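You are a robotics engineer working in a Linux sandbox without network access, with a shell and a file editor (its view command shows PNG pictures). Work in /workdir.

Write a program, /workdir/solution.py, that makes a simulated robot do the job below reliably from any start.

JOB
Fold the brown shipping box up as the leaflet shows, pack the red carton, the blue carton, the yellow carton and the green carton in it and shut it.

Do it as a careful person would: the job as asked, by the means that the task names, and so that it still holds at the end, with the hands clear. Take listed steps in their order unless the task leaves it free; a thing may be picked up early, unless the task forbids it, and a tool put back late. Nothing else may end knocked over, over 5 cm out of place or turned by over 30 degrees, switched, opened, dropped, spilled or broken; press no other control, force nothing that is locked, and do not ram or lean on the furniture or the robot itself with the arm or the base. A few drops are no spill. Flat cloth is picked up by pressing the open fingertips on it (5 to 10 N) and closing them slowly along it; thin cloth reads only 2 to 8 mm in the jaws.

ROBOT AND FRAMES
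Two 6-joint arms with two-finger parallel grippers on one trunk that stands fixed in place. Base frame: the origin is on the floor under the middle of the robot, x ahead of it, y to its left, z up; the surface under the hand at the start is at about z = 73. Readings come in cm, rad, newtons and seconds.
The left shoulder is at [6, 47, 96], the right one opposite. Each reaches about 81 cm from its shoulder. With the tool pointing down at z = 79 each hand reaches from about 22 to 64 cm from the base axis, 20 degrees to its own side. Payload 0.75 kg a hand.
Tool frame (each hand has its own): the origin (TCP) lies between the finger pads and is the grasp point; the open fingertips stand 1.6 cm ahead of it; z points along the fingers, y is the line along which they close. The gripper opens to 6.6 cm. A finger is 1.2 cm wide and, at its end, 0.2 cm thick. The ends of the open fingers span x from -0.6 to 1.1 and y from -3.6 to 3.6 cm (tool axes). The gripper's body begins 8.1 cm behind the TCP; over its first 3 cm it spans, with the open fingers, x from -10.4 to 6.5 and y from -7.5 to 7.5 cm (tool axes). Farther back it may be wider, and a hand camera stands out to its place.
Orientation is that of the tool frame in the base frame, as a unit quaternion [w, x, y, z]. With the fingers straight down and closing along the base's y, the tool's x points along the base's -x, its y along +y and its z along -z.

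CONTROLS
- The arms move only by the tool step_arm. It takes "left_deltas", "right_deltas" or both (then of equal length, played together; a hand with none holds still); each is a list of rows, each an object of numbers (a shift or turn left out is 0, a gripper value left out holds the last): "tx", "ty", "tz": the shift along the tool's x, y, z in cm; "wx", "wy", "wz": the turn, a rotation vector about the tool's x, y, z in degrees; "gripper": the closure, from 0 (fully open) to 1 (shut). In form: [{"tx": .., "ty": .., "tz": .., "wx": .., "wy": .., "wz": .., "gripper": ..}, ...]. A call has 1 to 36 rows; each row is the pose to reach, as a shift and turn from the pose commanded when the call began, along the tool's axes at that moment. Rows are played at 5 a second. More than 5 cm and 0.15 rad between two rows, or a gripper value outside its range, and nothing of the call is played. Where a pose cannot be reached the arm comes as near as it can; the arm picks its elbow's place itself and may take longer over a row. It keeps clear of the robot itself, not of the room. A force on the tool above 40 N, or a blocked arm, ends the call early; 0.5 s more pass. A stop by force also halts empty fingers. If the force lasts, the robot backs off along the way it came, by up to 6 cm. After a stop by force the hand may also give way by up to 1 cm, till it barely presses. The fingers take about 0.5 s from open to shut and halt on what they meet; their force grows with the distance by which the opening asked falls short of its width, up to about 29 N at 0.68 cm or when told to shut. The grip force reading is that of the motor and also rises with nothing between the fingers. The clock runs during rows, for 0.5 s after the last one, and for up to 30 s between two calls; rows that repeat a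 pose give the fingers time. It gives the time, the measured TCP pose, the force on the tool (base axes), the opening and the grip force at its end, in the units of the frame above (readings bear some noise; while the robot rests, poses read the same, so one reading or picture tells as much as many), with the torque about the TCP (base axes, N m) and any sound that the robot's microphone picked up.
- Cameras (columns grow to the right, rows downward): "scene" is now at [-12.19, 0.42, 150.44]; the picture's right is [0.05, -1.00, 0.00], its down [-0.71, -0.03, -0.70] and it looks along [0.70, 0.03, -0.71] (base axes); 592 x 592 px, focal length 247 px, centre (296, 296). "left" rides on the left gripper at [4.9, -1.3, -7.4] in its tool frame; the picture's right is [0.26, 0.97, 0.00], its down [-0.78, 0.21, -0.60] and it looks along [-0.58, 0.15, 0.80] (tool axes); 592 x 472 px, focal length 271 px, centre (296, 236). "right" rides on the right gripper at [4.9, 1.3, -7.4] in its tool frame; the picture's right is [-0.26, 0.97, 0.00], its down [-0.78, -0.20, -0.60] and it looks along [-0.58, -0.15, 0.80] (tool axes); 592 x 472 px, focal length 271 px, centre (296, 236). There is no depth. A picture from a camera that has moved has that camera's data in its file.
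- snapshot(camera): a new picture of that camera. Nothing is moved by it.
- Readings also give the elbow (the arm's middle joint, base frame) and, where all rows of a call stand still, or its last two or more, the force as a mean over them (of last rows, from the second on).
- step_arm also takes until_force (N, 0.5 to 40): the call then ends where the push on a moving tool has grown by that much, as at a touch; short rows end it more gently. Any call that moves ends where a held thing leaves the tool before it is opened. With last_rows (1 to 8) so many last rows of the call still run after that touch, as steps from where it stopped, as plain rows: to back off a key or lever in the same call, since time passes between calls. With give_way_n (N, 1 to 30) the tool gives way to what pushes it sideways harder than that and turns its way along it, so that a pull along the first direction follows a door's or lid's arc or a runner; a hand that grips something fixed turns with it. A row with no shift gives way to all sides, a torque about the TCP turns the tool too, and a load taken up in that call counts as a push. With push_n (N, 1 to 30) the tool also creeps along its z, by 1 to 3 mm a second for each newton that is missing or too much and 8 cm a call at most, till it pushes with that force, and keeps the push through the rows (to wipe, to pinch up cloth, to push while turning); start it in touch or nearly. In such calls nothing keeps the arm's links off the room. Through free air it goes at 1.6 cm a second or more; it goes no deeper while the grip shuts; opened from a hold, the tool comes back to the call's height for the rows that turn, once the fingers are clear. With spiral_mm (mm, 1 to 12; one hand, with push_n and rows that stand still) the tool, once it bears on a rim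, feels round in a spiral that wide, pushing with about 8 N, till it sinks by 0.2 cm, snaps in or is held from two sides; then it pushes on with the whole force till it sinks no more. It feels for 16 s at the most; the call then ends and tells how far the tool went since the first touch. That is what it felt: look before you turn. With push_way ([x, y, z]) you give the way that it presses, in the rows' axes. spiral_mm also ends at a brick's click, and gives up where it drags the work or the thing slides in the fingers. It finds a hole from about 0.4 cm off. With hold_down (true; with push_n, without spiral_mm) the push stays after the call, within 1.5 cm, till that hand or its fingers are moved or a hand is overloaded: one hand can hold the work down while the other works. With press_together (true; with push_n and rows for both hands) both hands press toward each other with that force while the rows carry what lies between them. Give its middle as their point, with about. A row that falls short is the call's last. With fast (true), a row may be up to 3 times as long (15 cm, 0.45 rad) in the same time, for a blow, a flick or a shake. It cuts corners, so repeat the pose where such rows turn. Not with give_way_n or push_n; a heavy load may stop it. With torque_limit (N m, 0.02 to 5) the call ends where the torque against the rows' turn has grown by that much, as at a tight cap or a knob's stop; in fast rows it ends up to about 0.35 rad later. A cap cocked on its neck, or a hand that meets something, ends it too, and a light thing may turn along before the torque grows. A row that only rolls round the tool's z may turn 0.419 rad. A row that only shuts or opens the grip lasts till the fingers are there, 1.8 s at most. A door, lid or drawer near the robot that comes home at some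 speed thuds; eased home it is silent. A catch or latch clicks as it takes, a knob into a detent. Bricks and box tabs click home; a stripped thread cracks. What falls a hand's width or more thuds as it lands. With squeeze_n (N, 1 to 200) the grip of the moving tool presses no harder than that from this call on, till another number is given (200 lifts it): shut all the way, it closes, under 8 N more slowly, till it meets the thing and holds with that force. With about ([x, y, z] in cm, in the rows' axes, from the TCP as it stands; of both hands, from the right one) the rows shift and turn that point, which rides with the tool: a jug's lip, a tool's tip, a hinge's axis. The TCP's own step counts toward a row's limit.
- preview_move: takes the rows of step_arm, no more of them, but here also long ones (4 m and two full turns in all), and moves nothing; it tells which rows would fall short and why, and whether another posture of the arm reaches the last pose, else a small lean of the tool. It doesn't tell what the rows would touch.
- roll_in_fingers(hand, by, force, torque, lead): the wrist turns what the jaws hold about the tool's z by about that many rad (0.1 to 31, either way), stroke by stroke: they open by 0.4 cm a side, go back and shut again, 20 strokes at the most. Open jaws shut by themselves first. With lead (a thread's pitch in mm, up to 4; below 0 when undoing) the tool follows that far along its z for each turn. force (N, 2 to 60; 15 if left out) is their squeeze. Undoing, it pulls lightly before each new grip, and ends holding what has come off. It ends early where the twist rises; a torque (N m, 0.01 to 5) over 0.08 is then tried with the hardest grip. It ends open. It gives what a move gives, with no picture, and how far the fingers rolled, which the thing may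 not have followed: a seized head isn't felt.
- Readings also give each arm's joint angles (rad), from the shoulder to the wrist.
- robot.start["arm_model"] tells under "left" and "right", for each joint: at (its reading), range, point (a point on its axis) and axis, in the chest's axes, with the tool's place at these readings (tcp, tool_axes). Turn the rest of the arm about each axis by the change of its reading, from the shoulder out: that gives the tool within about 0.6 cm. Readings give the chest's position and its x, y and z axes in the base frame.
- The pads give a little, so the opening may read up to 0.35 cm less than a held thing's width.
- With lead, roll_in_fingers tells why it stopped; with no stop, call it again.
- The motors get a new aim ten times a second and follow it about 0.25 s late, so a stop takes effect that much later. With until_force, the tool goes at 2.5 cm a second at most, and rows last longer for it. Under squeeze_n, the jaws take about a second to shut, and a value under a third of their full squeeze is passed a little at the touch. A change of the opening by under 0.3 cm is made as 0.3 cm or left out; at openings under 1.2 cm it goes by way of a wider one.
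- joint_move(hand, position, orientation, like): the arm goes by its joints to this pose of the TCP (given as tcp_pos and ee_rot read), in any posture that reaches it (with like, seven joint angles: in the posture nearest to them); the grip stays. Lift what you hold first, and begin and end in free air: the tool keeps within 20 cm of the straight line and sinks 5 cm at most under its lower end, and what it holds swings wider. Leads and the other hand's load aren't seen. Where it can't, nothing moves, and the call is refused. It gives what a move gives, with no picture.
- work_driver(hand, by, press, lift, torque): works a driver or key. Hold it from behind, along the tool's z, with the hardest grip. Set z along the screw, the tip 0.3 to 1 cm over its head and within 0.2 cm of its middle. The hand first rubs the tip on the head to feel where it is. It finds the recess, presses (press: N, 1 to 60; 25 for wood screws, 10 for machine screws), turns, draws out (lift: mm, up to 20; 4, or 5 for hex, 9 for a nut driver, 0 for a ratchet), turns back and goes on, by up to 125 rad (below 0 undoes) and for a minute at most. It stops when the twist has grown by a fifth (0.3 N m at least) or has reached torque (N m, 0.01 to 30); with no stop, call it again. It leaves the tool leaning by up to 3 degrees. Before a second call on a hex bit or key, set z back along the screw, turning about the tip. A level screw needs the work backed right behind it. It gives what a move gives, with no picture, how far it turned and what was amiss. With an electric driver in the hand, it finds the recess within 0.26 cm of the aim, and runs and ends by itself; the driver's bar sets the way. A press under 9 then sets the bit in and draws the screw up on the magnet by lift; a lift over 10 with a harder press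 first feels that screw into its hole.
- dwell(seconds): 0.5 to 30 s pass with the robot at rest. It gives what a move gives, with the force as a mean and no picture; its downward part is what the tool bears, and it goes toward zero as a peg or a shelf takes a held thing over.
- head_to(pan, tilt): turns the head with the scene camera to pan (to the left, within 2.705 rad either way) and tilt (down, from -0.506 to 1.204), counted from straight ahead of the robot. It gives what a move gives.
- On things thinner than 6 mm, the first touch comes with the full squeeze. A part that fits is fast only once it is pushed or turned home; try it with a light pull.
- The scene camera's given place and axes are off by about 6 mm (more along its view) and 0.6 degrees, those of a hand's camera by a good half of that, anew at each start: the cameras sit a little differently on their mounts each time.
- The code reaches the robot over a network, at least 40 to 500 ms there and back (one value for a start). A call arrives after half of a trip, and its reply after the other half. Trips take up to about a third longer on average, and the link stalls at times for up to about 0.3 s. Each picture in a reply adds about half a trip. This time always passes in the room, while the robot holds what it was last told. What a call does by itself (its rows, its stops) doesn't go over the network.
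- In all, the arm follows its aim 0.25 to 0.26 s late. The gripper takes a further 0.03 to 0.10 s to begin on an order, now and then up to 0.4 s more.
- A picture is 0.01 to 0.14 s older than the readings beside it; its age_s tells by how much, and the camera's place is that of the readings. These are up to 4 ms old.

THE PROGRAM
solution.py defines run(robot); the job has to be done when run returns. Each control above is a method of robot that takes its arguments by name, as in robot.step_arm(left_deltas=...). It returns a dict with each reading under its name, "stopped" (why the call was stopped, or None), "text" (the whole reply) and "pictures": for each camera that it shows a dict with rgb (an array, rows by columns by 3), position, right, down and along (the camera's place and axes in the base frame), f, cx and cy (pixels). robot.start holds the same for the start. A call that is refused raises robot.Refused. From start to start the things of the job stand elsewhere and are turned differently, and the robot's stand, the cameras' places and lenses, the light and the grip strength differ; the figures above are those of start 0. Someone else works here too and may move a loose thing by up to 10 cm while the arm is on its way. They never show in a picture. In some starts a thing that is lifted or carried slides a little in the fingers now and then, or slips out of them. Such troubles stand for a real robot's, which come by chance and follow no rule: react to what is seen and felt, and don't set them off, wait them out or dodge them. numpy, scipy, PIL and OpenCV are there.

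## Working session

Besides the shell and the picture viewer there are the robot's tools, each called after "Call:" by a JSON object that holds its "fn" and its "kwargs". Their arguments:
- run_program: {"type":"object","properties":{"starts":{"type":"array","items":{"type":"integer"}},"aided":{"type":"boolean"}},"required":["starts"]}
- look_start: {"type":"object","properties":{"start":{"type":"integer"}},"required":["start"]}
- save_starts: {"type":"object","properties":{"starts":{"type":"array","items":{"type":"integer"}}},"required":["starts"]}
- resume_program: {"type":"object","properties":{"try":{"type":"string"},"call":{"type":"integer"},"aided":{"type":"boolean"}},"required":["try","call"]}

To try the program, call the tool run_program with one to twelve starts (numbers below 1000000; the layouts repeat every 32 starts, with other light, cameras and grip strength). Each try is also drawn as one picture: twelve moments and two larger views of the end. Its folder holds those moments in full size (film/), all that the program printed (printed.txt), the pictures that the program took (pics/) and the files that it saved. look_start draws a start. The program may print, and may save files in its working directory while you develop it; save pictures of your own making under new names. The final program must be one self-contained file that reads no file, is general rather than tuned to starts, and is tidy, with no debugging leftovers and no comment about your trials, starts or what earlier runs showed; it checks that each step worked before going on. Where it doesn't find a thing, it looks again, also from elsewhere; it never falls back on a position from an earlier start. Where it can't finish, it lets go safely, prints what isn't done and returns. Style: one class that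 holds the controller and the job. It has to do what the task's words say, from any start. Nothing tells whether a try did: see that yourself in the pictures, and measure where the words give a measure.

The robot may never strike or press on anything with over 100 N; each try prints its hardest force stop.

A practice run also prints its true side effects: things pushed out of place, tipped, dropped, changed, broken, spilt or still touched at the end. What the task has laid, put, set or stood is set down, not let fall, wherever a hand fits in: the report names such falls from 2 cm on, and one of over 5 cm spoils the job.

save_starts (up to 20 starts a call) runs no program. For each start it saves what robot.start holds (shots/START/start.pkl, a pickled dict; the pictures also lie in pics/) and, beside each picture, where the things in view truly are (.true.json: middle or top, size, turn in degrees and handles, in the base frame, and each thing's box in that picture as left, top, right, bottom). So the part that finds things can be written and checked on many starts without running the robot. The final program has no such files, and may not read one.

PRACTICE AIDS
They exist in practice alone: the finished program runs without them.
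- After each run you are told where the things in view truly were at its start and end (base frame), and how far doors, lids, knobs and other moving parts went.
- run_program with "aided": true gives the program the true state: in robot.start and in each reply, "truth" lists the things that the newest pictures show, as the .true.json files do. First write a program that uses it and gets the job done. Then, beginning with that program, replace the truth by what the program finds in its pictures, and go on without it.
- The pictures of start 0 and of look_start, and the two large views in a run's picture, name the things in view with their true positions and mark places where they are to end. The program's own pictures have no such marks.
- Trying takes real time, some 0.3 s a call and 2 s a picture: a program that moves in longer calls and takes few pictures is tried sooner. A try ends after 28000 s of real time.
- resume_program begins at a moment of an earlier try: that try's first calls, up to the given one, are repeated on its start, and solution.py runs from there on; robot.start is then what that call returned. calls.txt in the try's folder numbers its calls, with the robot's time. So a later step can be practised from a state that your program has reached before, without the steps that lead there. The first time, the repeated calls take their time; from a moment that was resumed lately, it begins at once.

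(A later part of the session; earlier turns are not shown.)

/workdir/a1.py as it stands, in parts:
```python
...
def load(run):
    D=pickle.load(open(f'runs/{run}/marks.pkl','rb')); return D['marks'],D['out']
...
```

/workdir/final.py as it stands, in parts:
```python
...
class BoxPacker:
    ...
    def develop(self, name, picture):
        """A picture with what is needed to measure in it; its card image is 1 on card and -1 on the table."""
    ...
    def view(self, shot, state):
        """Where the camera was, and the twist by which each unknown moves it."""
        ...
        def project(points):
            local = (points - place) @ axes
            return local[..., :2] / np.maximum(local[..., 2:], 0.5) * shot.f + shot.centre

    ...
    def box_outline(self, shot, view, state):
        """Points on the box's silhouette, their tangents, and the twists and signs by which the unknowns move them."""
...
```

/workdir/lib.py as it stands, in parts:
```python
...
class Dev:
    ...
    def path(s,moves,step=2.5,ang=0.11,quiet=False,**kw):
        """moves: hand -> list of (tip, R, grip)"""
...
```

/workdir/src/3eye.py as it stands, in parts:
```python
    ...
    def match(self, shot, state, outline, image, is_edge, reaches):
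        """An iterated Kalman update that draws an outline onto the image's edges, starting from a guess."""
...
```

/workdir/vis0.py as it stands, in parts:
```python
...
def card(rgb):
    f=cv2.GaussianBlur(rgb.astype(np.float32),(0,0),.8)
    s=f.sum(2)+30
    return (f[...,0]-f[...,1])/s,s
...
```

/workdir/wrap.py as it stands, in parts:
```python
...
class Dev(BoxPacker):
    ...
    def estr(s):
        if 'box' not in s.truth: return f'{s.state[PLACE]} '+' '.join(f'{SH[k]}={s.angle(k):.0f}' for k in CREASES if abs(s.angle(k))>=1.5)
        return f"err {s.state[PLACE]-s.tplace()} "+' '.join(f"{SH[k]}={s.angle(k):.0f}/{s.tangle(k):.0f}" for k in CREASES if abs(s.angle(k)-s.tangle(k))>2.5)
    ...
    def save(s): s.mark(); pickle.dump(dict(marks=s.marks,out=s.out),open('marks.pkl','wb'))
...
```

```bash
cd /workdir; grep -hE "@@|==|TROUBLE|!!|^end" runs/075_start*/log.txt | cut -c1-220
```

```text
== 0 finding the box t=0 real 0 | [ 43.1   3.1 161. ] t0 
== 27 making room t=85 real 100 | [ 43.1   3.1 161. ] t0 
@@ 34 moving the green carton aside | err [-0.51  0.49  0.02] 
@@ 49 moving the yellow carton aside | err [-0.51  0.49  0.02] 
== 64 raising the side walls t=155 real 191 | [ 43.1   3.1 161. ] t0 
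@@ 64 raising the near wall | err [-0.51  0.49  0.02] 
 @@ 64 moving the box | err [-0.51  0.49  0.02] 
 @@ 81 moving the box | err [-0.74  0.44  0.13] 
@@ 127 raising the near wall | err [-0.37  0.38  0.53] nW=4/0
@@ 155 raising the near wall | err [-0.44  0.39 -0.27] nW=34/7
@@ 173 raising the near wall | err [-0.6   0.32 -0.03] nW=35/18
@@ 190 raising the near wall | err [-0.66  0.23  0.57] nW=40/27 nbe=-12/0
@@ 190 moving the box | err [-0.66  0.23  0.57] nW=40/27 nbe=-12/0
@@ 226 raising the near wall | err [-0.49  0.22  0.16] nbe=-4/0
   !! 240 stopped in row 1 (left hand): the held thing left the tool; the commanded pose is now the measured one []
   !! 242 stopped in row 2 (left hand): the force on the tool passed its limit at 40 N (the readings are from after the stop); the commanded pose is now the mea []
TROUBLE stopped in row 2 (left hand): the force on the tool passed its limit at 40 N (the readings are from after the stop); the commanded pose is now the measured one ['step', 'bite', 'go', 'move', 'play', 'play', 'halt
TROUBLE stopped in row 2 (left hand): the force on the tool passed its limit at 40 N (the readings are from after the stop); the commanded pose is now the measured one
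@@ 250 raising the near wall | err [-0.32  0.37 -0.09] 
   !! 263 stopped in row 1 (left hand): the held thing left the tool; the commanded pose is now the measured one []
@@ 268 raising the near wall | err [-0.41  0.37 -0.36] nfe=-1/-10
@@ 285 raising the far wall | err [-0.34  0.29  0.21] nfe=-2/-12
 @@ 285 moving the box | err [-0.34  0.29  0.21] nfe=-2/-12
end 304 real 905 cpu 27 {'step_arm': array([246. , 793.2]), 'snapshot': array([58.  , 86.77])} | [ 39.2   6.7 180. ] t0 nW=90 nfe=-12 nbe=-12 | err [-0.3   0.14  0.05] nW=85/90
== 0 finding the box t=0 real 0 | [ 33.3 -10.3 193. ] t0 
== 28 making room t=86 real 103 | [ 33.3 -10.3 193. ] t0 
@@ 35 moving the blue carton aside | err [-0.2   0.37  0.78] 
== 50 raising the side walls t=124 real 155 | [ 33.3 -10.3 193. ] t0 
@@ 50 raising the near wall | err [-0.2   0.37  0.78] 
 @@ 50 moving the box | err [-0.2   0.37  0.78] 
 @@ 67 moving the box | err [-0.34  0.13  0.13] 
 @@ 85 moving the box | err [-0.44  0.22  0.03] 
 TROUBLE the box is not where it was ['step', 'drag', 'approach']
TROUBLE the box is not where it was
 @@ 96 moving the box | err [-0.55  0.2   0.1 ] 
@@ 141 raising the near wall | err [-0.47  0.12  0.6 ] nW=33/27
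@@ 158 raising the near wall | err [-0.45  0.19  0.78] nW=67/64
@@ 175 raising the near wall | err [-0.27  0.27  0.72] 
   !! 181  ["left hand out of reach, approached as far as the arm can: row 1 (row 1: the arm can't take that pose from this posture; short by 0.0 cm and 0.052 rad)"]
TROUBLE a pose was out of reach ['step', 'bite', 'go', 'move', 'play', 'play', 'halt']
TROUBLE a pose was out of reach
@@ 189 raising the near wall | err [-0.33  0.23 -0.22] nW=78/74
@@ 206 raising the near wall | err [-0.35  0.15  0.71] fW=-2/0
@@ 206 moving the box | err [-0.35  0.15  0.71] fW=-2/0
   !! 232 stopped in row 2 (left hand): the force on the tool passed its limit at 48 N (the readings are from after the stop); the commanded pose is now the mea []
TROUBLE stopped in row 2 (left hand): the force on the tool passed its limit at 48 N (the readings are from after the stop); the commanded pose is now the measured one ['step', 'bite', 'go', 'move', 'play', 'play', 'halt
TROUBLE stopped in row 2 (left hand): the force on the tool passed its limit at 48 N (the readings are from after the stop); the commanded pose is now the measured one
end 232 real 665 cpu 24 {'step_arm': array([183.  , 580.65]), 'snapshot': array([49.  , 62.01])} | [ 43.3   2.3 179. ] t0 nW=138 nfe=-10 nbe=-10 | err [-0.82  0.69  0.07] nW=83/138 nfe=-0/-10 nbe=1/-10
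== 0 finding the box t=0 real 0 | [45.7 -7.8 27. ] t0 
== 27 making room t=83 real 98 | [ 45.7   7.8 153. ] t0 
@@ 34 moving the red carton aside | err [ 0.11  0.1  -0.28] 
   !! 46 stopped in row 1 (left hand): the force on the tool passed its limit at 52 N (the readings are from after the stop); the commanded pose is now the mea []
TROUBLE stopped in row 1 (left hand): the force on the tool passed its limit at 52 N (the readings are from after the stop); the commanded pose is now the measured one ['step', 'move_carton', 'go', 'move', 'play', 'play'
TROUBLE stopped in row 1 (left hand): the force on the tool passed its limit at 52 N (the readings are from after the stop); the commanded pose is now the measured one
@@ 54 moving the red carton aside | err [ 0.09  0.08 -0.  ] 
@@ 69 moving the green carton aside | err [ 0.09  0.08 -0.  ] 
== 84 raising the side walls t=178 real 225 | [ 45.7   7.8 153. ] t0 
@@ 84 raising the near wall | err [ 0.09  0.08 -0.  ] 
 @@ 84 moving the box | err [ 0.09  0.08 -0.  ] 
@@ 129 raising the near wall | err [-0.02  0.15 -0.43] nW=31/28
@@ 129 moving the box | err [-0.02  0.15 -0.43] nW=31/28
@@ 165 raising the near wall | err [ 0.09  0.   -0.07] nW=35/40
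@@ 182 raising the near wall | err [-0.02  0.14 -0.52] 
   !! 197 stopped in row 2 (right hand): the force on the tool passed its limit at 46 N (the readings are from after the stop); the commanded pose is now the me []
TROUBLE stopped in row 2 (right hand): the force on the tool passed its limit at 46 N (the readings are from after the stop); the commanded pose is now the measured one ['step', 'bite', 'go', 'move', 'play', 'play', 'hal
TROUBLE stopped in row 2 (right hand): the force on the tool passed its limit at 46 N (the readings are from after the stop); the commanded pose is now the measured one
@@ 205 raising the near wall | err [-0.01  0.11 -0.56] nfe=-2/-15 nbe=0/-15
@@ 222 raising the far wall | err [-0.05  0.02 -0.45] nfe=-2/-15
 @@ 222 moving the box | err [-0.05  0.02 -0.45] nfe=-2/-15
@@ 249 raising the far wall | err [ 0.01  0.13 -0.16] fW=27/22
@@ 267 raising the far wall | err [0.11 0.05 0.25] fW=36/29 fbe=5/1
@@ 285 raising the far wall | err [ 0.23  0.05 -0.42] fW=45/39
@@ 285 moving the box | err [ 0.23  0.05 -0.42] fW=45/39
TROUBLE the left hand has no room ['step', 'carry', 'grip_near_wall', 'grip_wall', 'approach', 'choose', 'choose']
TROUBLE the left hand has no room
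end 286 real 789 cpu 29 {'step_arm': array([229.  , 693.94]), 'snapshot': array([57.  , 68.52])} | [ 35.1   6.7 181. ] t0 nW=83 nfe=-15 nbe=-15? fW=39? | err [ 0.23  0.05 -0.42] fW=45/39
```

```bash
cd /workdir; cat > lg.sh <<'E'
#!/bin/bash
# lg.sh run from to
awk -v a=$2 -v b=$3 '{if(match($0,/#[0-9]+/)) n=substr($0,RSTART+1,RLENGTH-1)+0; if(n>=a&&n<=b) print}' /workdir/runs/$1/log.txt | sed -E 's/ +/ /g; s/\[ /[/g; s/ \]/]/g' | cut -c1-${4:-170}
E
chmod +x lg.sh; ./lg.sh 075_start0 98 190
```

```text
 #98 L23 [0.25 2.84 23.22] e[-0.09 -0.19 -0.72] F[6. -7. -2.] w6.6/0 | [43.3 2.1 181.] t0 
 #99 snap left | [43.3 2.1 181.] t0 
 fit left 152/3 d[0.01 -0.13 0.05] dq0.02
 -> err [-0.67 0.48 -0.02] 
 #100 L23 [11.96 -30.63 19.37] e[-0.14 0.01 0.37] F[-4. 2. 0.] w6.6/0 | [43.3 2.1 181.] t0 
 > approach right 0.14
 option (30, 1) 0.21
 #101 R10 [12.04 5.97 7.41] e[0.22 0.17 -0.75] F[3. 4. 2.] w6.6/0 | [43.3 2.1 181.] t0 
 #102 snap right | [43.3 2.1 181.] t0 
 fit right 103/2 d[-0.04 -0.26 0.39] dq0.25
 -> err [-0.71 0.22 0.37] 
 > bite left near wall -5.8 4.78 140
 > approach left
 option (30, 42) 0.3
 #103 L9 [11.86 -5.92 8.17] e[0.1 -0.12 -0.38] F[2. -3. 2.] w6.6/0 | [43.3 2.1 181.] t0 
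 #104 snap left | [43.3 2.1 181.] t0 
 fit left 152/1 d[0.12 0.11 -0.59] dq0.47
 -> err [-0.59 0.33 -0.21] 
 #105 L8 [11.73 -5.7 1.05] e[-0.02 0.1 -0.1] F[2. -3. 3.] w6.6/0 | [43.3 2.1 181.] t0 
 > pinch right
 #106 R13 [11.81 5.94 0.21] e[-0.01 0.14 -0.5] F[-2. -0. 11.] w6.6/0 | [43.4 2.1 181.] t0 
 #107 R7 [12.01 6.1 0.56] e[0.13 0.3 -0.06] F[-3. -4. -2.] w6.6/0 | [43.5 2.2 181.] t0 
 #108 R5 [10.81 6.18 0.18] e[-0.06 0.38 -0.39] F[4. 5. 4.] w6.6/0 | [43.5 2.1 181.] t0 
 #109 R5 [10.61 6.08 0.2] e[-0.18 0.28 0.04] F[4. 4. 17.] w6.6/0 | [43.7 2.3 181.] t0 
 #110 R1 [10.5 6.1 0.14] e[-0.47 0.3 -0.01] F[-2. -4. 12.] w6.0/1 | [43.6 2.2 181.] t0 
 #111 R17 [10.17 6.13 0.65] e[-0.85 0.32 -0.03] F[4. 2. 15.] w5.6/0 | [43.6 2.1 180.] t0 
 #112 L5 [11.35 -5.67 0.27] e[-0.11 0.13 -0.28] F[6. -8. 20.] w6.5/0 | [43.6 2.1 180.] t0 
 #113 L3 [11.04 -5.76 0.21] e[-0.04 0.04 -0.34] F[7. -2. 16.] w5.8/7 | [43.6 2.1 180.] t0 
 #114 R11 [12.01 5.83 8.33] e[0.08 0.03 0.21] F[2. 0. -4.] w6.6/0 | [43.6 2.1 180.] t0 
 #115 L1 [11.03 -5.71 0.26] e[-0.05 0.1 -0.3] F[8. -3. 16.] w5.8/7 | [43.7 2.1 180.] t0 
 #116 L4 [10.95 -5.7 0.49] e[-0.08 0.1 -0.32] F[8. -4. 16.] w5.8/8 | [43.7 2.1 180.] t0 nW=6
 #117 L4 [10.85 -5.74 0.71] e[-0.09 0.06 -0.35] F[9. -4. 16.] w5.8/7 | [43.7 2.1 180.] t0 nW=12
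 #118 L4 [10.45 -5.71 0.96] e[-0.38 0.1 -0.35] F[5. -2. 14.] w4.9/0 | [43.6 2.2 180.] t0 
 #119 L4 [10.28 -5.71 1.07] e[-0.41 0.09 -0.47] F[4. -1. 13.] w4.5/0 | [43.6 2.2 181.] t0 
 #120 L4 [10.14 -5.76 1.2] e[-0.38 0.05 -0.55] F[6. -1. 14.] w4.5/0 | [43.6 2.2 181.] t0 
 #121 L4 [10.01 -5.7 1.42] e[-0.34 0.1 -0.52] F[7. -0. 16.] w4.4/0 | [43.6 2.2 181.] t0 
 #122 L4 [9.86 -5.72 1.59] e[-0.27 0.09 -0.52] F[7. -1. 17.] w4.4/0 | [43.6 2.2 181.] t0 
 #123 L4 [9.66 -5.69 1.79] e[-0.25 0.11 -0.46] F[9. -5. 17.] w4.3/0 | [43.6 2.2 181.] t0 
 #124 L21 [12.36 -5.59 7.54] e[0.11 0.22 -0.03] F[0. -1. -4.] w6.6/0 | [43.7 2.2 180.] t0 
 #125 R10 [13.26 35.27 19.35] e[0.07 0.02 0.35] F[-4. -3. -1.] w6.6/0 | [43.7 2.2 180.] t0 
 > survey left near wall
 #126 L14 [1.06 0.55 23.64] e[0.1 0.22 -0.31] F[5. -10. -3.] w6.6/0 | [43.7 2.2 180.] t0 
 #127 snap left | [43.7 2.2 180.] t0 
 fit left 212/1 d[0.62 0.15 -0.25] dq0.08
 -> err [-0.37 0.38 0.53] nW=4/0
@@ 127 raising the near wall | err [-0.37 0.38 0.53] nW=4/0
> start_near_wall
 #128 L12 [13.79 -30.74 19.03] e[0.74 -0.2 0.03] F[-4. 3. 0.] w6.6/0 | [43.7 2.2 180.] t0 
 > approach right 0.14
 option (30, 1) 0.22
 #129 R10 [12.3 5.6 7.4] e[0.48 -0.2 -0.75] F[3. 4. 3.] w6.6/0 | [43.7 2.2 180.] t0 
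 #130 snap right | [43.7 2.2 180.] t0 
 fit right 97/2 d[-0.11 -0.16 0.23] dq0.12
 -> err [-0.48 0.22 0.76] 
 > bite left near wall -5.8 4.78 140
 > approach left
 option (30, 42) 0.29
 #131 L9 [11.78 -6.08 7.77] e[0.03 -0.28 -0.77] F[4. -4. 1.] w6.6/0 | [43.7 2.2 180.] t0 
 #132 snap left | [43.7 2.2 180.] t0 
 fit left 165/1 d[0.02 0.05 -0.47] dq0.18
 -> err [-0.46 0.27 0.3] 
 #133 L8 [11.38 -5.59 1.14] e[-0.38 0.21 -0.01] F[3. -2. 3.] w6.6/0 | [43.7 2.2 180.] t0 
 > pinch right
 #134 R13 [12. 6.08 0.27] e[0.18 0.28 -0.44] F[2. 1. 11.] w6.6/0 | [43.7 2.2 180.] t0 
 #135 R7 [12.13 6.23 0.35] e[0.25 0.43 -0.27] F[-2. -4. -3.] w6.6/0 | [43.8 2.2 180.] t0 
 #136 R5 [11.63 5.99 0.13] e[0.76 0.19 -0.23] F[10. 9. 14.] w6.6/0 | [43.8 2.2 180.] t0 
 #137 R4 [11.53 6.05 -0.03] e[-0.1 0.25 -0.11] F[1. 1. 16.] w6.6/0 | [43.8 2.2 180.] t0 
 #138 R1 [11.36 6.12 0.01] e[-0.44 0.32 -0.07] F[-2. -7. 11.] w6.0/1 | [43.7 2.1 180.] t0 
 #139 R16 [11.21 6.18 0.5] e[-0.65 0.38 -0.11] F[4. 1. 15.] w5.6/0 | [43.6 2.1 180.] t0 
 #140 L5 [11.25 -5.59 0.19] e[-0.2 0.21 -0.36] F[2. -2. 15.] w6.6/0 | [43.6 2.1 180.] t0 
 #141 L3 [11.17 -5.65 0.19] e[0.09 0.15 -0.36] F[11. -6. 17.] w6.4/8 | [43.6 2.1 180.] t0 nW=2
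 #142 R12 [12.88 5.94 8.26] e[0.13 0.14 0.09] F[1. 1. -3.] w6.6/0 | [43.8 2.1 180.] t0 
 #143 L1 [10.97 -5.65 0.18] e[-0.11 0.16 -0.37] F[7. -3. 16.] w6.4/8 | [43.9 2.1 180.] t0 
 #144 L4 [10.92 -5.64 0.45] e[-0.1 0.16 -0.36] F[9. -3. 16.] w6.4/8 | [43.9 2.1 180.] t0 nW=8
 #145 L4 [10.77 -5.6 0.79] e[-0.18 0.2 -0.28] F[8. -3. 15.] w6.4/8 | [43.9 2. 180.] t0 nW=15
 #146 L4 [10.65 -5.62 1.03] e[-0.18 0.19 -0.28] F[7. -2. 15.] w6.3/8 | [43.9 2. 180.] t0 nW=21
 #147 L4 [10.02 -5.66 1.14] e[-0.67 0.14 -0.4] F[0. 3. 11.] w4.8/0 | [43.8 2.2 180.] t0 nW=7
 #148 L4 [9.89 -5.66 1.29] e[-0.63 0.15 -0.46] F[4. 2. 10.] w4.8/0 | [43.8 2.2 180.] t0 nW=7
 #149 L4 [9.74 -5.71 1.45] e[-0.6 0.09 -0.49] F[5. -1. 15.] w4.7/0 | [43.8 2.2 180.] t0 nW=7
 #150 L4 [9.58 -5.68 1.66] e[-0.55 0.13 -0.45] F[6. -4. 16.] w4.7/0 | [43.8 2.2 180.] t0 nW=7
 #151 L4 [9.38 -5.67 1.78] e[-0.54 0.14 -0.47] F[6. -3. 17.] w4.6/0 | [43.8 2.2 180.] t0 nW=7
 #152 L21 [12.21 -5.45 7.6] e[-0.04 0.36 0.03] F[1. 0. -4.] w6.6/0 | [43.8 2.2 181.] t0 nW=7
 #153 R10 [13.67 35.2 19.31] e[0.25 -0.19 0.31] F[-5. -3. -1.] w6.6/0 | [43.8 2.2 181.] t0 nW=7
 > survey left near wall
 #154 L14 [0.99 0.48 23.76] e[0.03 0.15 -0.18] F[5. -11. -3.] w6.6/0 | [43.8 2.2 181.] t0 nW=7
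 #155 snap left | [43.8 2.2 181.] t0 nW=7
 fit left 223/1 d[0.12 0.12 0.43] dq0.02
 -> err [-0.44 0.39 -0.27] nW=34/7
@@ 155 raising the near wall | err [-0.44 0.39 -0.27] nW=34/7
> bite left near wall -5 4.78 140
 > approach left
 option (12, 32) 0.2
 #156 L13 [11.05 -5.27 8.44] e[-0.07 -0.27 0.04] F[-4. 7. -1.] w6.6/0 | [43.8 2.2 181.] t0 nW=7
 #157 snap left | [43.8 2.2 181.] t0 nW=7
 fit left 147/7 d[-0.26 0.07 0.17] dq0.07
 -> err [-0.7 0.46 -0.1] nW=28/7
 #158 L7 [11.34 -4.95 0.95] e[0.23 0.05 -0.05] F[0. -1. 2.] w6.6/0 | [43.8 2.2 181.] t0 nW=7
 #159 L5 [11.38 -5.01 0.15] e[0.27 -0.01 -0.25] F[-1. 1. 15.] w6.6/0 | [43.8 2.2 181.] t0 nW=7
 #160 L3 [10.97 -5.02 0.11] e[0.3 -0.01 -0.29] F[9. -5. 17.] w6.0/8 | [43.9 2.2 181.] t0 nW=8
 #161 L1 [10.97 -5.02 0.11] e[0.3 -0.01 -0.29] F[9. -5. 17.] w6.0/8 | [43.9 2.2 181.] t0 nW=8
 #162 L7 [10.7 -4.92 0.57] e[0.2 0.08 -0.26] F[9. -4. 15.] w6.0/8 | [44.1 2.1 181.] t0 nW=19
 #163 L7 [10.3 -4.85 1.07] e[0.06 0.15 -0.15] F[8. -5. 16.] w5.9/8 | [44.3 2. 181.] t0 nW=30
 #164 L7 [9.86 -4.79 1.46] e[-0.04 0.22 -0.04] F[10. -7. 19.] w5.7/7 | [44.5 2. 181.] t0 nW=42
 #165 L4 [9.51 -4.71 1.62] e[0. 0.29 0.12] F[11. -7. 21.] w5.6/8 | [44.7 2. 181.] t0 nW=48
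 #166 L1 [9.24 -4.57 1.55] e[0.15 0.43 0.32] F[13. -7. 23.] w5.5/8 | [45.1 1.8 181.] t0 nW=47
 #167 L1 [8.87 -4.45 1.56] e[0.24 0.55 0.63] F[14. -7. 24.] w5.5/8 | [45.4 1.6 181.] t0 nW=47
 #168 L1 [8.54 -4.45 1.31] e[0.14 0.55 0.51] F[12. -7. 24.] w4.4/20 | [46.7 1.4 180.] t0 nW=36
 #169 L2 [8.42 -4.38 1.33] e[0.13 0.62 0.6] F[8. -3. 31.] w4.4/17 | [46.7 1.4 180.] t0 nW=36
 #170 L21 [12.01 -4.85 7.46] e[0.1 0.15 0.05] F[0. 1. -3.] w6.6/0 | [45.5 2.3 182.] t0 nW=18
> survey left near wall near front ear near back ear
 #171 L1 [12.03 -4.89 8.05] e[0.12 0.11 0.05] F[-0. -0. -4.] w6.6/0 | [45.5 2.3 182.] t0 nW=18
 #172 L13 [1.19 0.41 23.8] e[0.22 0.07 -0.15] F[6. -10. -2.] w6.6/0 | [45.5 2.3 182.] t0 nW=18
 #173 snap left | [45.5 2.3 182.] t0 nW=18
 fit left 178/0 d[1.79 -0.05 1.07] dq0.07
 -> err [-0.6 0.32 -0.03] nW=35/18
@@ 173 raising the near wall | err [-0.6 0.32 -0.03] nW=35/18
> bite left near wall -5 4.78 140
 > approach left
 option (24, 32) 0.26
 #174 L14 [10.85 -5.17 8.55] e[-0.19 -0.17 0.04] F[-4. 6. -3.] w6.6/0 | [45.5 2.3 182.] t0 nW=18
 #175 snap left | [45.5 2.3 182.] t0 nW=18
 fit left 155/0 d[-0. 0.08 0.] dq0.03
 -> err [-0.61 0.39 -0.03] nW=31/18 nbe=-7/0
 #176 L7 [10.99 -5.06 1.17] e[-0.04 -0.06 0.06] F[1. -1. 3.] w6.6/0 | [45.5 2.3 182.] t0 nW=18
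 #177 L5 [11.18 -5.1 0.21] e[0.15 -0.1 -0.3] F[1. -2. 13.] w6.6/0 | [45.5 2.3 182.] t0 nW=18
 #178 L3 [10.93 -5.14 0.18] e[0.34 -0.14 -0.33] F[6. -3. 14.] w6.0/8 | [45.5 2.3 182.] t0 nW=18
 #179 L1 [10.93 -5.14 0.18] e[0.34 -0.14 -0.33] F[7. -4. 15.] w6.0/7 | [45.5 2.3 182.] t0 nW=18
 #180 L7 [10.7 -5.09 0.62] e[0.3 -0.09 -0.31] F[8. -5. 16.] w5.9/8 | [45.7 2.2 182.] t0 nW=30
 #181 L7 [10.27 -5. 1.11] e[0.16 0.01 -0.18] F[9. -4. 16.] w5.7/8 | [45.8 2.2 182.] t0 nW=41
 #182 L7 [9.98 -4.89 1.38] e[0.22 0.11 -0.16] F[9. -5. 17.] w5.4/7 | [46.1 2.2 183.] t0 nW=52
 #183 L5 [9.53 -4.81 1.57] e[0.16 0.19 -0.02] F[10. -5. 19.] w5.2/8 | [46.3 2.2 183.] t0 nW=59
 #184 L1 [9.16 -4.61 1.51] e[0.21 0.39 0.18] F[12. -5. 22.] w5.1/8 | [46.8 2.1 183.] t0 nW=59
 #185 L1 [8.74 -4.48 1.56] e[0.24 0.53 0.52] F[13. -6. 23.] w5.1/8 | [47.2 2. 183.] t0 nW=58
 #186 L1 [8.47 -4.49 1.47] e[0.18 0.51 0.56] F[13. -7. 26.] w4.2/20 | [48.4 1.8 182.] t0 nW=49
 #187 L2 [8.33 -4.5 1.38] e[0.16 0.5 0.54] F[11. -4. 29.] w4.2/18 | [48.5 1.8 182.] t0 nW=49
 #188 L21 [11.96 -4.85 7.61] e[0.13 0.16 0.08] F[0. -0. -2.] w6.6/0 | [47.5 2.3 184.] t0 nW=27
> survey left near wall near front ear near back ear
 #189 L14 [1.14 0.47 23.91] e[0.18 0.14 -0.03] F[6. -11. -3.] w6.6/0 | [47.5 2.3 184.] t0 nW=27
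 #190 snap left | [47.5 2.3 184.] t0 nW=27
 fit left 178/0 d[1.95 -0.16 2.59] dq0.08
 -> err [-0.66 0.23 0.57] nW=40/27 nbe=-12/0
@@ 190 raising the near wall | err [-0.66 0.23 0.57] nW=40/27 nbe=-12/0
@@ 190 moving the box | err [-0.66 0.23 0.57] nW=40/27 nbe=-12/0
> let_go left right
```

```bash
cd /workdir; ./lg.sh 075_start0 208 270 | grep -v "^ >" | awk '!/snap/' ; grep -n "def pinch" -A32 job.py | cut -c1-200
```

```text
 fit left 151/7 d[0.46 -0.18 -0.28] dq0.02
 -> err [-0.26 0.29 -0.4] nbe=-2/0
> bite left near wall -5 4.78 140
 option (12, 42) 0.22
 #209 L13 [11.34 -5.54 8.73] e[0.03 -0.54 0.33] F[-4. 5. -2.] w6.6/0 | [40.3 2.5 180.] t0 nW=27
 fit left 156/0 d[-0.15 0.02 -0.04] dq0.07
 -> err [-0.41 0.31 -0.44] nW=30/27
 #211 L7 [11.26 -5.12 0.84] e[-0.05 -0.12 -0.15] F[-0. -0. 2.] w6.6/0 | [40.3 2.5 180.] t0 nW=27
 #212 L5 [11.32 -5.14 0.09] e[0.01 -0.14 -0.31] F[-1. -0. 17.] w6.6/0 | [40.3 2.5 180.] t0 nW=27
 #213 L3 [10.83 -5.21 0.1] e[-0.05 -0.21 -0.29] F[6. -5. 16.] w5.7/8 | [40.3 2.5 180.] t0 nW=27
 #214 L1 [10.8 -5.15 0.15] e[-0.08 -0.15 -0.25] F[6. -4. 16.] w5.7/7 | [40.3 2.5 180.] t0 nW=27
 #215 L4 [10.78 -5.13 0.37] e[-0.02 -0.13 -0.29] F[8. -6. 16.] w5.6/8 | [40.4 2.5 180.] t0 nW=34
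 #216 L4 [10.6 -5.13 0.61] e[-0.11 -0.13 -0.29] F[7. -5. 16.] w5.5/8 | [40.4 2.5 180.] t0 nW=42
 #217 L4 [10.46 -5.06 0.86] e[-0.11 -0.06 -0.27] F[9. -7. 17.] w5.3/7 | [40.4 2.5 180.] t0 nW=49
 #218 L4 [10.21 -4.91 1.08] e[-0.21 0.09 -0.25] F[8. -6. 16.] w5.1/7 | [40.6 2.4 180.] t0 nW=56
 #219 L4 [10.09 -4.93 1.22] e[-0.14 0.07 -0.29] F[9. -7. 19.] w4.8/6 | [40.6 2.4 181.] t0 nW=63
 #220 L4 [9.84 -4.89 1.37] e[-0.19 0.11 -0.29] F[10. -6. 18.] w4.6/7 | [40.8 2.4 181.] t0 nW=69
 #221 L4 [9.8 -4.9 1.4] e[-0.02 0.11 -0.39] F[10. -7. 20.] w4.4/3 | [40.8 2.4 181.] t0 nW=76
 #222 L4 [9.48 -4.88 1.53] e[-0.11 0.13 -0.35] F[11. -6. 19.] w4.1/4 | [40.8 2.4 181.] t0 nW=85
 #223 L21 [12.01 -4.86 7.41] e[-0.1 0.15 -0.] F[-1. -1. -4.] w6.6/0 | [40.9 2.5 181.] t0 nW=43
> survey left near wall near front ear near back ear
 #224 L1 [11.98 -4.83 8.03] e[-0.13 0.18 0.03] F[0. -0. -3.] w6.6/0 | [40.9 2.5 181.] t0 nW=43
 #225 L13 [1. 0.4 23.64] e[0.03 0.06 -0.31] F[6. -8. -2.] w6.6/0 | [40.9 2.5 181.] t0 nW=43
 fit left 204/0 d[0.52 -0.09 1.61] dq0.01
 -> err [-0.49 0.22 0.16] nbe=-4/0
@@ 226 raising the near wall | err [-0.49 0.22 0.16] nbe=-4/0
> bite left near wall -5 4.78 140
 option (24, 42) 0.24
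 #227 L14 [10.37 -4.82 8.86] e[-0.23 0.18 0.34] F[-4. 4. -2.] w6.6/0 | [40.9 2.5 181.] t0 nW=43
 fit left 156/0 d[0.06 0.01 -0.3] dq0.02
 -> err [-0.44 0.23 -0.13] nW=46/43
 #229 L8 [10.83 -5.25 0.88] e[0.22 -0.25 -0.24] F[3. -3. 2.] w6.6/0 | [40.9 2.5 181.] t0 nW=43
 #230 L5 [10.7 -5.08 0.24] e[0.1 -0.08 -0.28] F[3. -6. 17.] w6.6/0 | [41. 2.4 181.] t0 nW=43
 #231 L3 [9.82 -5.13 0.2] e[-0.32 -0.13 -0.32] F[3. 1. 12.] w4.8/2 | [41. 2.4 181.] t0 nW=51
 #232 L1 [9.89 -5.12 0.19] e[-0.26 -0.12 -0.33] F[3. -0. 12.] w4.8/1 | [41. 2.5 181.] t0 nW=51
 #233 L6 [9.78 -5.13 0.51] e[-0.16 -0.13 -0.35] F[5. -2. 13.] w4.7/0 | [41. 2.5 181.] t0 nW=60
 #234 L5 [9.55 -5.15 0.74] e[-0.1 -0.15 -0.38] F[6. -3. 14.] w4.4/0 | [41. 2.5 181.] t0 nW=70
 #235 L5 [9.29 -5.11 0.95] e[-0.03 -0.11 -0.36] F[7. -5. 16.] w4.0/0 | [41. 2.5 181.] t0 nW=82
 #236 L5 [8.9 -5.14 1.04] e[-0.05 -0.13 -0.37] F[9. -5. 17.] w3.5/0 | [41. 2.4 181.] t0 nW=92
 #237 L5 [8.57 -5.12 1.13] e[-0.01 -0.11 -0.29] F[10. -7. 19.] w3.1/0 | [41. 2.4 181.] t0 nW=103
 #238 L6 [8.16 -4.98 1.09] e[-0.06 0.03 -0.32] F[9. -7. 20.] w2.6/0 | [41.2 2.4 181.] t0 nW=115
 #239 L1 [7.86 -5.03 0.7] e[-0. -0.02 -0.4] F[9. -5. 24.] w1.4/0 | [41.2 2.4 181.] t0 nW=130
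 #240 L1 [7.89 -5.02 0.69] e[0.17 -0.02 -0.29] F[1. -2. 6.] w1.0/3 | [41.2 2.3 181.] t0 nW=134
 !! 240 stopped in row 1 (left hand): the held thing left the tool; the commanded pose is now the measured one []
 #241 L2 [7.81 -4.96 0.6] e[0.08 0.05 -0.38] F[7. -3. 26.] w1.1/5 R2 [11.2 35.89 19.65] e[0.19 0.31 0.65] F[-1. -0. 0.] w6.6/0 | [41.2 2.3 181.] t0 nW=136 nfe=-3 nbe=-3
 #242 L23 [7.99 -4.89 1.07] e[-3.41 0.11 -6.45] F[3. -3. 6.] w2.2/0 | [41.4 2.2 181.] t0 nW=118
 !! 242 stopped in row 2 (left hand): the force on the tool passed its limit at 40 N (the readings are from after the stop); the commanded pose is now the mea []
TROUBLE stopped in row 2 (left hand): the force on the tool passed its limit at 40 N (the readings are from after the stop); the commanded pose is now the measured one ['
TROUBLE stopped in row 2 (left hand): the force on the tool passed its limit at 40 N (the readings are from after the stop); the commanded pose is now the measured one
> let_go left right
 #243 L2 [8.01 -4.31 2.42] e[0.02 0.59 1.35] F[4. -3. 7.] w6.5/0 | [42.3 1.8 180.] t0 nW=75
 #244 L3 [5.85 -6.4 6.25] e[-0.12 -0.19 -0.31] F[1. 0. -2.] w6.6/0 | [42.4 2. 180.] t0 nW=75
 #245 L1 [5.78 -6.33 7.74] e[-0.18 -0.12 -0.26] F[-4. 2. -4.] w6.6/0 | [42.4 2. 180.] t0 nW=75
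 #246 L9 [10.19 -30.4 19.04] e[0.19 0.03 0.04] F[-5. 2. -0.] w6.6/0 | [42.4 2. 180.] t0 nW=75?
 fit scene 376/0 d[0.19 -0.07 -0.27] dq0.02
 -> err [-1.74 0.66 0.6] nW=79/75 nfe=3/-1
> survey left near wall
 #248 L23 [0.15 2.92 23.07] e[-0.19 -0.11 -0.87] F[1. -0. 1.] w6.6/0 | [42.4 2. 180.] t0 nW=75
 fit left 166/2 d[1.43 -0.29 -0.69] dq0.01
 -> err [-0.32 0.37 -0.09] 
#250 L23 [12.25 -30.55 19.26] e[0.12 0.06 0.26] F[-5. 3. 0.] w6.6/0 | [42.4 2. 180.] t0 nW=75?
@@ 250 raising the near wall | err [-0.32 0.37 -0.09] 
> bite left near wall -5 4.78 148
 option (35, 42) 0.21
 #251 L9 [8.24 -4.79 8.25] e[-0.05 0.21 -0.46] F[3. -3. 2.] w6.6/0 | [42.4 2. 180.] t0 nW=75
 fit left 152/0 d[-0.04 -0.01 -0.18] dq0.03
 -> err [-0.36 0.36 -0.27] 
 #253 L7 [8.31 -4.79 1.33] e[0.02 0.21 0.02] F[3. -1. 3.] w6.6/0 | [42.4 2. 180.] t0 nW=75
 #254 L5 [8.26 -4.82 0.35] e[-0.03 0.18 -0.36] F[2. -4. 15.] w6.5/0 | [42.4 2. 180.] t0 nW=75
 #255 L3 [7.61 -4.98 0.34] e[-0.24 0.03 -0.36] F[5. 3. 12.] w5.0/0 | [42.3 2.1 180.] t0 nW=84
 #256 L1 [7.65 -5.02 0.31] e[-0.2 -0.01 -0.38] F[5. -1. 15.] w5.2/0 | [42.4 2.1 180.] t0 nW=81
 #257 L7 [7.54 -5.04 0.76] e[-0.19 -0.04 -0.37] F[5. 0. 12.] w5.2/0 | [42.4 2.2 180.] t0 nW=89
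 #258 L7 [7.34 -5.07 1.15] e[-0.15 -0.06 -0.37] F[7. 1. 14.] w5.2/0 | [42.4 2.2 180.] t0 nW=97
 #259 L7 [7.03 -5.15 1.42] e[-0.12 -0.15 -0.41] F[8. -2. 15.] w4.8/0 | [42.4 2.2 180.] t0 nW=108
 #260 L7 [6.74 -5.11 1.74] e[0. -0.1 -0.29] F[9. -4. 16.] w4.7/0 | [42.4 2.2 180.] t0 nW=114
 #261 L4 [6.32 -5.2 1.48] e[-0.05 -0.2 -0.48] F[9. -4. 16.] w3.7/0 | [42.4 2.2 180.] t0 nW=127
 #262 L1 [6.21 -5.28 1.28] e[0.08 -0.28 -0.46] F[12. -5. 21.] w3.1/0 | [42.5 2.2 180.] t0 nW=134
 #263 L1 [6.1 -5.15 1.31] e[0.17 -0.15 -0.25] F[1. -1. 5.] w2.7/2 | [42.6 2.2 180.] t0 nW=137 nfe=-8 nbe=-8
 !! 263 stopped in row 1 (left hand): the held thing left the tool; the commanded pose is now the measured one []
 #264 L2 [6.02 -5.17 1.11] e[0.08 -0.17 -0.45] F[6. -0. 23.] w2.6/0 R2 [12. 35.79 19.7] e[-0.07 0.07 0.05] F[-0. -0. 1.] w6.6/0 | [42.7 2.1 180.] t0 nW=139 nfe=-8 nbe=-8
 #265 L1 [5.96 -5.15 1.04] e[0.22 -0.15 -0.35] F[11. -4. 25.] w2.2/8 | [42.7 2.1 180.] t0 nW=145 nfe=-20 nbe=-20
 #266 L24 [9.27 -4.94 7.84] e[0.17 0.07 0.22] F[-1. -0. -3.] w6.6/0 | [43.2 2. 180.] t0 nW=82 nfe=-10 nbe=-9
> survey left near wall near front ear near back ear
 #267 L15 [1.02 0.08 23.86] e[0.05 -0.26 -0.09] F[5. -9. -4.] w6.6/0 | [43.2 2. 180.] t0 nW=82 nfe=-10 nbe=-9
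 fit left 208/0 d[0.75 0.01 -0.09] dq0.01
 -> err [-0.41 0.37 -0.36] nfe=-1/-10
@@ 268 raising the near wall | err [-0.41 0.37 -0.36] nfe=-1/-10
> bite left near wall -5 4.78 148
 option (24, 32) 0.24
 #269 L14 [7.46 -5.09 9.21] e[-0.28 -0.09 0.24] F[-5. 4. -2.] w6.6/0 | [43.2 2. 180.] t0 nW=82 nfe=-10 nbe=-9
 fit left 150/0 d[0.07 0.02 -0.21] dq0.02
 -> err [-0.34 0.39 -0.57] nfe=-1/-10
49:    def pinch(s,h,H,u,ga,L,top=12.5,P=18,S=5):
50-        """lifts a flat wall a little; gives the way to let go"""
51-        g0=6.6; outer=lambda *a,**k:s.jaw(h,H,u,ga,*a,**k); tips=lambda:s.tips(h,H,u,ga)
52-        s.over(h,outer(L+.7,3,2,g0))
53-        s.move({h:[outer(L+.7,2,2,g0)]},squeeze_n=200)
54-        s.move({h:[outer(L+.7,.55,2,g0),outer(L+.7,.55,2,g0,15)]},step=.6); zi=tips()[1][2]
55-        s.move({h:[outer(L+.7,.55,2,g0),outer(L+.7,0,-6,g0),outer(L+.7,0,-6,g0,6)]},step=.6); zo=tips()[0][2]
56-        ph=np.degrees(np.arcsin((zo-zi)/g0))-.3
57-        s.move({h:[outer(L+.7,zo,-6,g0,5),outer(L-.3,zo,-6,g0,5,2)]},step=.3)
58-        x=tips()[0]@u; a=g0-L
59-        inner=lambda a,*r,up=0:s.jaw(h,H,u,ga,x-L-a,zi+up,*r,end=-1)
60-        s.move({h:[inner(a,ph,g0,6),inner(a,ph,g0,P)]})
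61-        s.move({h:[inner(a-.35,ph,g0-.35,P,S,.3)]})
62-        def edge(th):
63-            b=a-.45-.015*th; c,sn=cs(th); D=np.array([L*c+.15*sn+b,L*sn-.15*c+.15+zo-zi])
64-            return b,atan(D[1],D[0]),np.linalg.norm(D)
65-        s.move({h:[inner(*edge(th),P,S,.35) for th in (4,8,top)]},swing=.012); a,ph,g=edge(top)
66-        s.upd(); print('pinched',s.tstr(),s.grip(h),np.array([zi,zo,x]))
67-        return [inner(a,ph,g+.2,4),inner(a,ph,g0,up=.5),inner(a-.5,0,g0,up=3),inner(a-.5,0,g0,up=8)]
68-    def bite_path(s,L,th0,top,most,clear=.7):
69-        c0,s0=cs(th0); E=L*c0+.15*s0; a=min(5.2,6.6-E-clear); sl=L*s0-.25
70-        def at(th):
71-            c,sn=cs(th); D=np.array([L*c+.15*sn+a,L*sn-.15*c-.15])
72-            stuck=atan(D[1],D[0])-np.degrees(np.arcsin(min(1,sl/np.linalg.norm(D))))
73-            ph=min(most,max(stuck,th-75)); cp,sp=cs(ph)
74-            g=D@[cp,sp]-.07*(D@[-sp,cp]) if th-ph<86 else (.15+a*sn+.15*c)/(sn*cp-c*sp)
75-            return ph,g,stuck
76-        end=th0
77-        while end<top and (at(end+1)[2]<most or end-most>47): end+=1
78-        return a,[(th,*at(th)[:2]) for th in np.linspace(th0,end,9)]
79-    def bite(s,h,key,hinge,out,L,top=140,P=16,S=4,th0=None,helper=None,other=None):
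80-        s.upd(); H=s.W(*hinge,0); u=s.B@out; th0=th0 or s.ang[key]
81-        def poses(o):
```

```bash
cd /workdir; cat > off.py <<'E'
import pickle,json,glob,sys,copy,os,numpy as np,cv2
from PIL import Image
from final import *
import wrap
np.set_printoptions(precision=2,suppress=True,linewidth=200)
class Run:
    def __init__(s,run):
        D=pickle.load(open(f'/workdir/runs/{run}/marks.pkl','rb')); s.M,s.O=D['marks'],D['out']
        files=[f for f in sorted(glob.glob(f'/workdir/runs/{run}/pics/*.png'),key=lambda f:int(os.path.basename(f).split('_')[0])) if not os.path.basename(f).startswith('000')]
        ns=[n for n in sorted(s.O) if s.O[n]['name']=='snapshot']
        s.files=dict(zip(ns[::-1],files[::-1]))
    def ctrl(s,n):
        d=wrap.Dev.__new__(wrap.Dev); d.__dict__.update(copy.deepcopy(s.M[n])); d.file=sys.stdout; d.depth=0; d.out={}; d.marks={}; return d
    def pic(s,n):
        f=s.files[n]; p=json.load(open(f[:-3]+'json')); p['rgb']=np.array(Image.open(f).convert('RGB')); return s.O[n]['args']['camera'],p
    def shot(s,n):
        d=s.ctrl(n-1); d.truth.update(s.O[n]['truth']); cam,p=s.pic(n); sh=d.develop(cam,p); sh.raw=p['rgb']; return d,sh
def overlay(d,sh,state=None,scale=2,card=False):
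    state=d.state if state is None else state
    im=np.repeat(((sh.card[...,None]+1.3)*98).astype(np.uint8),3,2) if card else sh.raw
    im=cv2.resize(im,None,fx=scale,fy=scale,interpolation=cv2.INTER_CUBIC); v=d.view(sh,state)
    for p in v.project(d.box_outline(sh,v,state)[0]): cv2.circle(im,tuple(((p+.5)*scale*4).astype(int)),4,(255,0,0),-1,cv2.LINE_AA,2)
    return im
def sheet(ims,out,cols=2):
    h=max(i.shape[0] for i in ims); w=max(i.shape[1] for i in ims); S=np.zeros((h*((len(ims)+cols-1)//cols),w*cols,3),np.uint8)
    for k,i in enumerate(ims): S[k//cols*h:k//cols*h+i.shape[0],k%cols*w:k%cols*w+i.shape[1]]=i
    Image.fromarray(S).save(out)
E
cat runs/075_start0/pics/004_left.json | head -c 600; echo; python3 - <<'E'
from off import *
R=Run('075_start0'); ims=[]
for n in (155,190,268,285):
    d,sh=R.shot(n); e=R.ctrl(n); print(n,R.files[n],e.estr()); ims.append(overlay(e,sh,scale=1.3))
sheet(ims,'/tmp/a.png')
E
./lg.sh 075_start0 270 304 | grep -v "^ >" | awk '!/snap/'| tail -32
```

```text
{"position": [42.43, 4.02, 109.05], "right": [-0.9985, 0.0545, -0.0052], "down": [0.0511, 0.9638, 0.262], "along": [0.0193, 0.2614, -0.9651], "f": 270.8, "cx": 296.0, "cy": 236.0, "age_s": 0.043}
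155 /workdir/runs/075_start0/pics/188_left.png err [-0.44  0.39 -0.27] nW=34/7
190 /workdir/runs/075_start0/pics/226_left.png err [-0.66  0.23  0.57] nW=40/27 nbe=-12/0
268 /workdir/runs/075_start0/pics/309_left.png err [-0.41  0.37 -0.36] nfe=-1/-10
285 /workdir/runs/075_start0/pics/327_left.png err [-0.34  0.29  0.21] nfe=-2/-12
 #284 L14 [1.18 0.17 23.84] e[0.22 -0.16 -0.11] F[6. -9. -3.] w6.6/0 | [43.9 1.9 179.] t0 nW=85 nfe=-12 nbe=-12
 fit left 215/1 d[0.7 -0.19 -0.23] dq0.01
 -> err [-0.34 0.29 0.21] nfe=-2/-12
@@ 285 raising the far wall | err [-0.34 0.29 0.21] nfe=-2/-12
> start_far_wall
 @@ 285 moving the box | err [-0.34 0.29 0.21] nfe=-2/-12
 #286 L13 [14.2 -30.31 19.42] e[0.21 0.31 0.42] F[-5. 4. -0.] w6.6/0 | [43.9 1.9 179.] t0 nW=85? nfe=-12 nbe=-12
 option (22, 1) 0.44
 #287 R11 [9.65 3.54 6.95] e[-0. 0.54 -1.41] F[3. 5. 2.] w4.0/0 | [43.9 1.9 179.] t0 nW=85 nfe=-12 nbe=-12
 fit right 93/0 d[-0.18 -0.19 0.39] dq0.10
 -> err [-0.52 0.1 0.59] 
 #289 R4 [9.71 3.15 2.34] e[0.06 0.15 -0.02] F[-2. -2. 2.] w4.0/0 | [43.9 1.9 179.] t0 nW=85 nfe=-12 nbe=-12
 #290 R1 [9.75 3.16 2.32] e[0.1 0.16 -0.04] F[-0. -1. 4.] w0.2/29 | [43.6 1.9 180.] t0 nW=89 nfe=-12 nbe=-12
 #291 R9 [14.01 -1.5 2.57] e[-0.02 -0.1 0.21] F[3. 6. 2.] w0.2/29 | [39.4 6.6 180.] t1 nW=89 nfe=-12 nbe=-12
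 #292 R2 [9.65 2.88 2.49] e[0. -0.12 0.14] F[2. 5. 1.] w4.0/0 | [39.4 6.6 180.] t0 nW=85 nfe=-12 nbe=-12
 #293 R3 [9.69 4.17 8.33] e[0.04 0.02 0.09] F[-3. -6. -3.] w4.0/0 | [39.4 6.6 180.] t0 nW=85 nfe=-12 nbe=-12
 #294 R12 [9.24 39.38 19.56] e[0.24 -0.12 0.56] F[-4. -2. -0.] w6.6/0 | [39.4 6.6 180.] t0 nW=85 nfe=-12 nbe=-12
 #295 L12 [0.66 3.96 22.9] e[-0.3 -0.37 -1.05] F[5. -8. -2.] w6.6/0 | [39.4 6.6 180.] t0 nW=85 nfe=-12 nbe=-12
 fit left 198/1 d[0.03 0.46 -0.05] dq0.01
 -> err [-0.37 0.36 -0.05] 
 #297 L12 [8.99 -25.65 19.62] e[-0.06 0.39 0.62] F[-4. 4. -0.] w6.6/0 | [39.4 6.6 180.] t0 nW=85 nfe=-12 nbe=-12
 option (26, 1) 0.17
 #298 R12 [9.73 5.1 7.] e[0.08 0.1 -1.39] F[2. 5. 1.] w4.0/0 | [39.4 6.6 180.] t0 nW=85 nfe=-12 nbe=-12
 fit right 105/0 d[-0.14 -0.2 0.19] dq0.08
 -> err [-0.51 0.16 0.14] 
 #300 R4 [9.59 5.1 2.62] e[-0.06 0.1 0.23] F[-1. -1. 2.] w4.0/0 | [39.4 6.6 180.] t0 nW=85 nfe=-12 nbe=-12
 #301 R1 [9.65 5.19 2.43] e[0. 0.19 0.04] F[-0. -0. 6.] w0.2/29 | [39.2 6.7 180.] t0 nW=89 nfe=-12 nbe=-12
 option (25, 1) 0.29
 #302 L11 [-11.94 -4.22 7.45] e[-0.09 -0.22 -1.08] F[4. -2. 1.] w0.0/23 | [39.2 6.7 180.] t0 nW=90 nfe=-12 nbe=-12
 fit left 56/0 d[0.01 0.08 -0.09] dq0.00
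 -> err [-0.3 0.14 0.05] nW=85/90
 #304 L13 [-11.54 -4.07 0.07] e[0.31 -0.07 -0.46] F[1. -1. 18.] w0.0/22 | [39.2 6.7 180.] t0 nW=90 nfe=-12 nbe=-12
```

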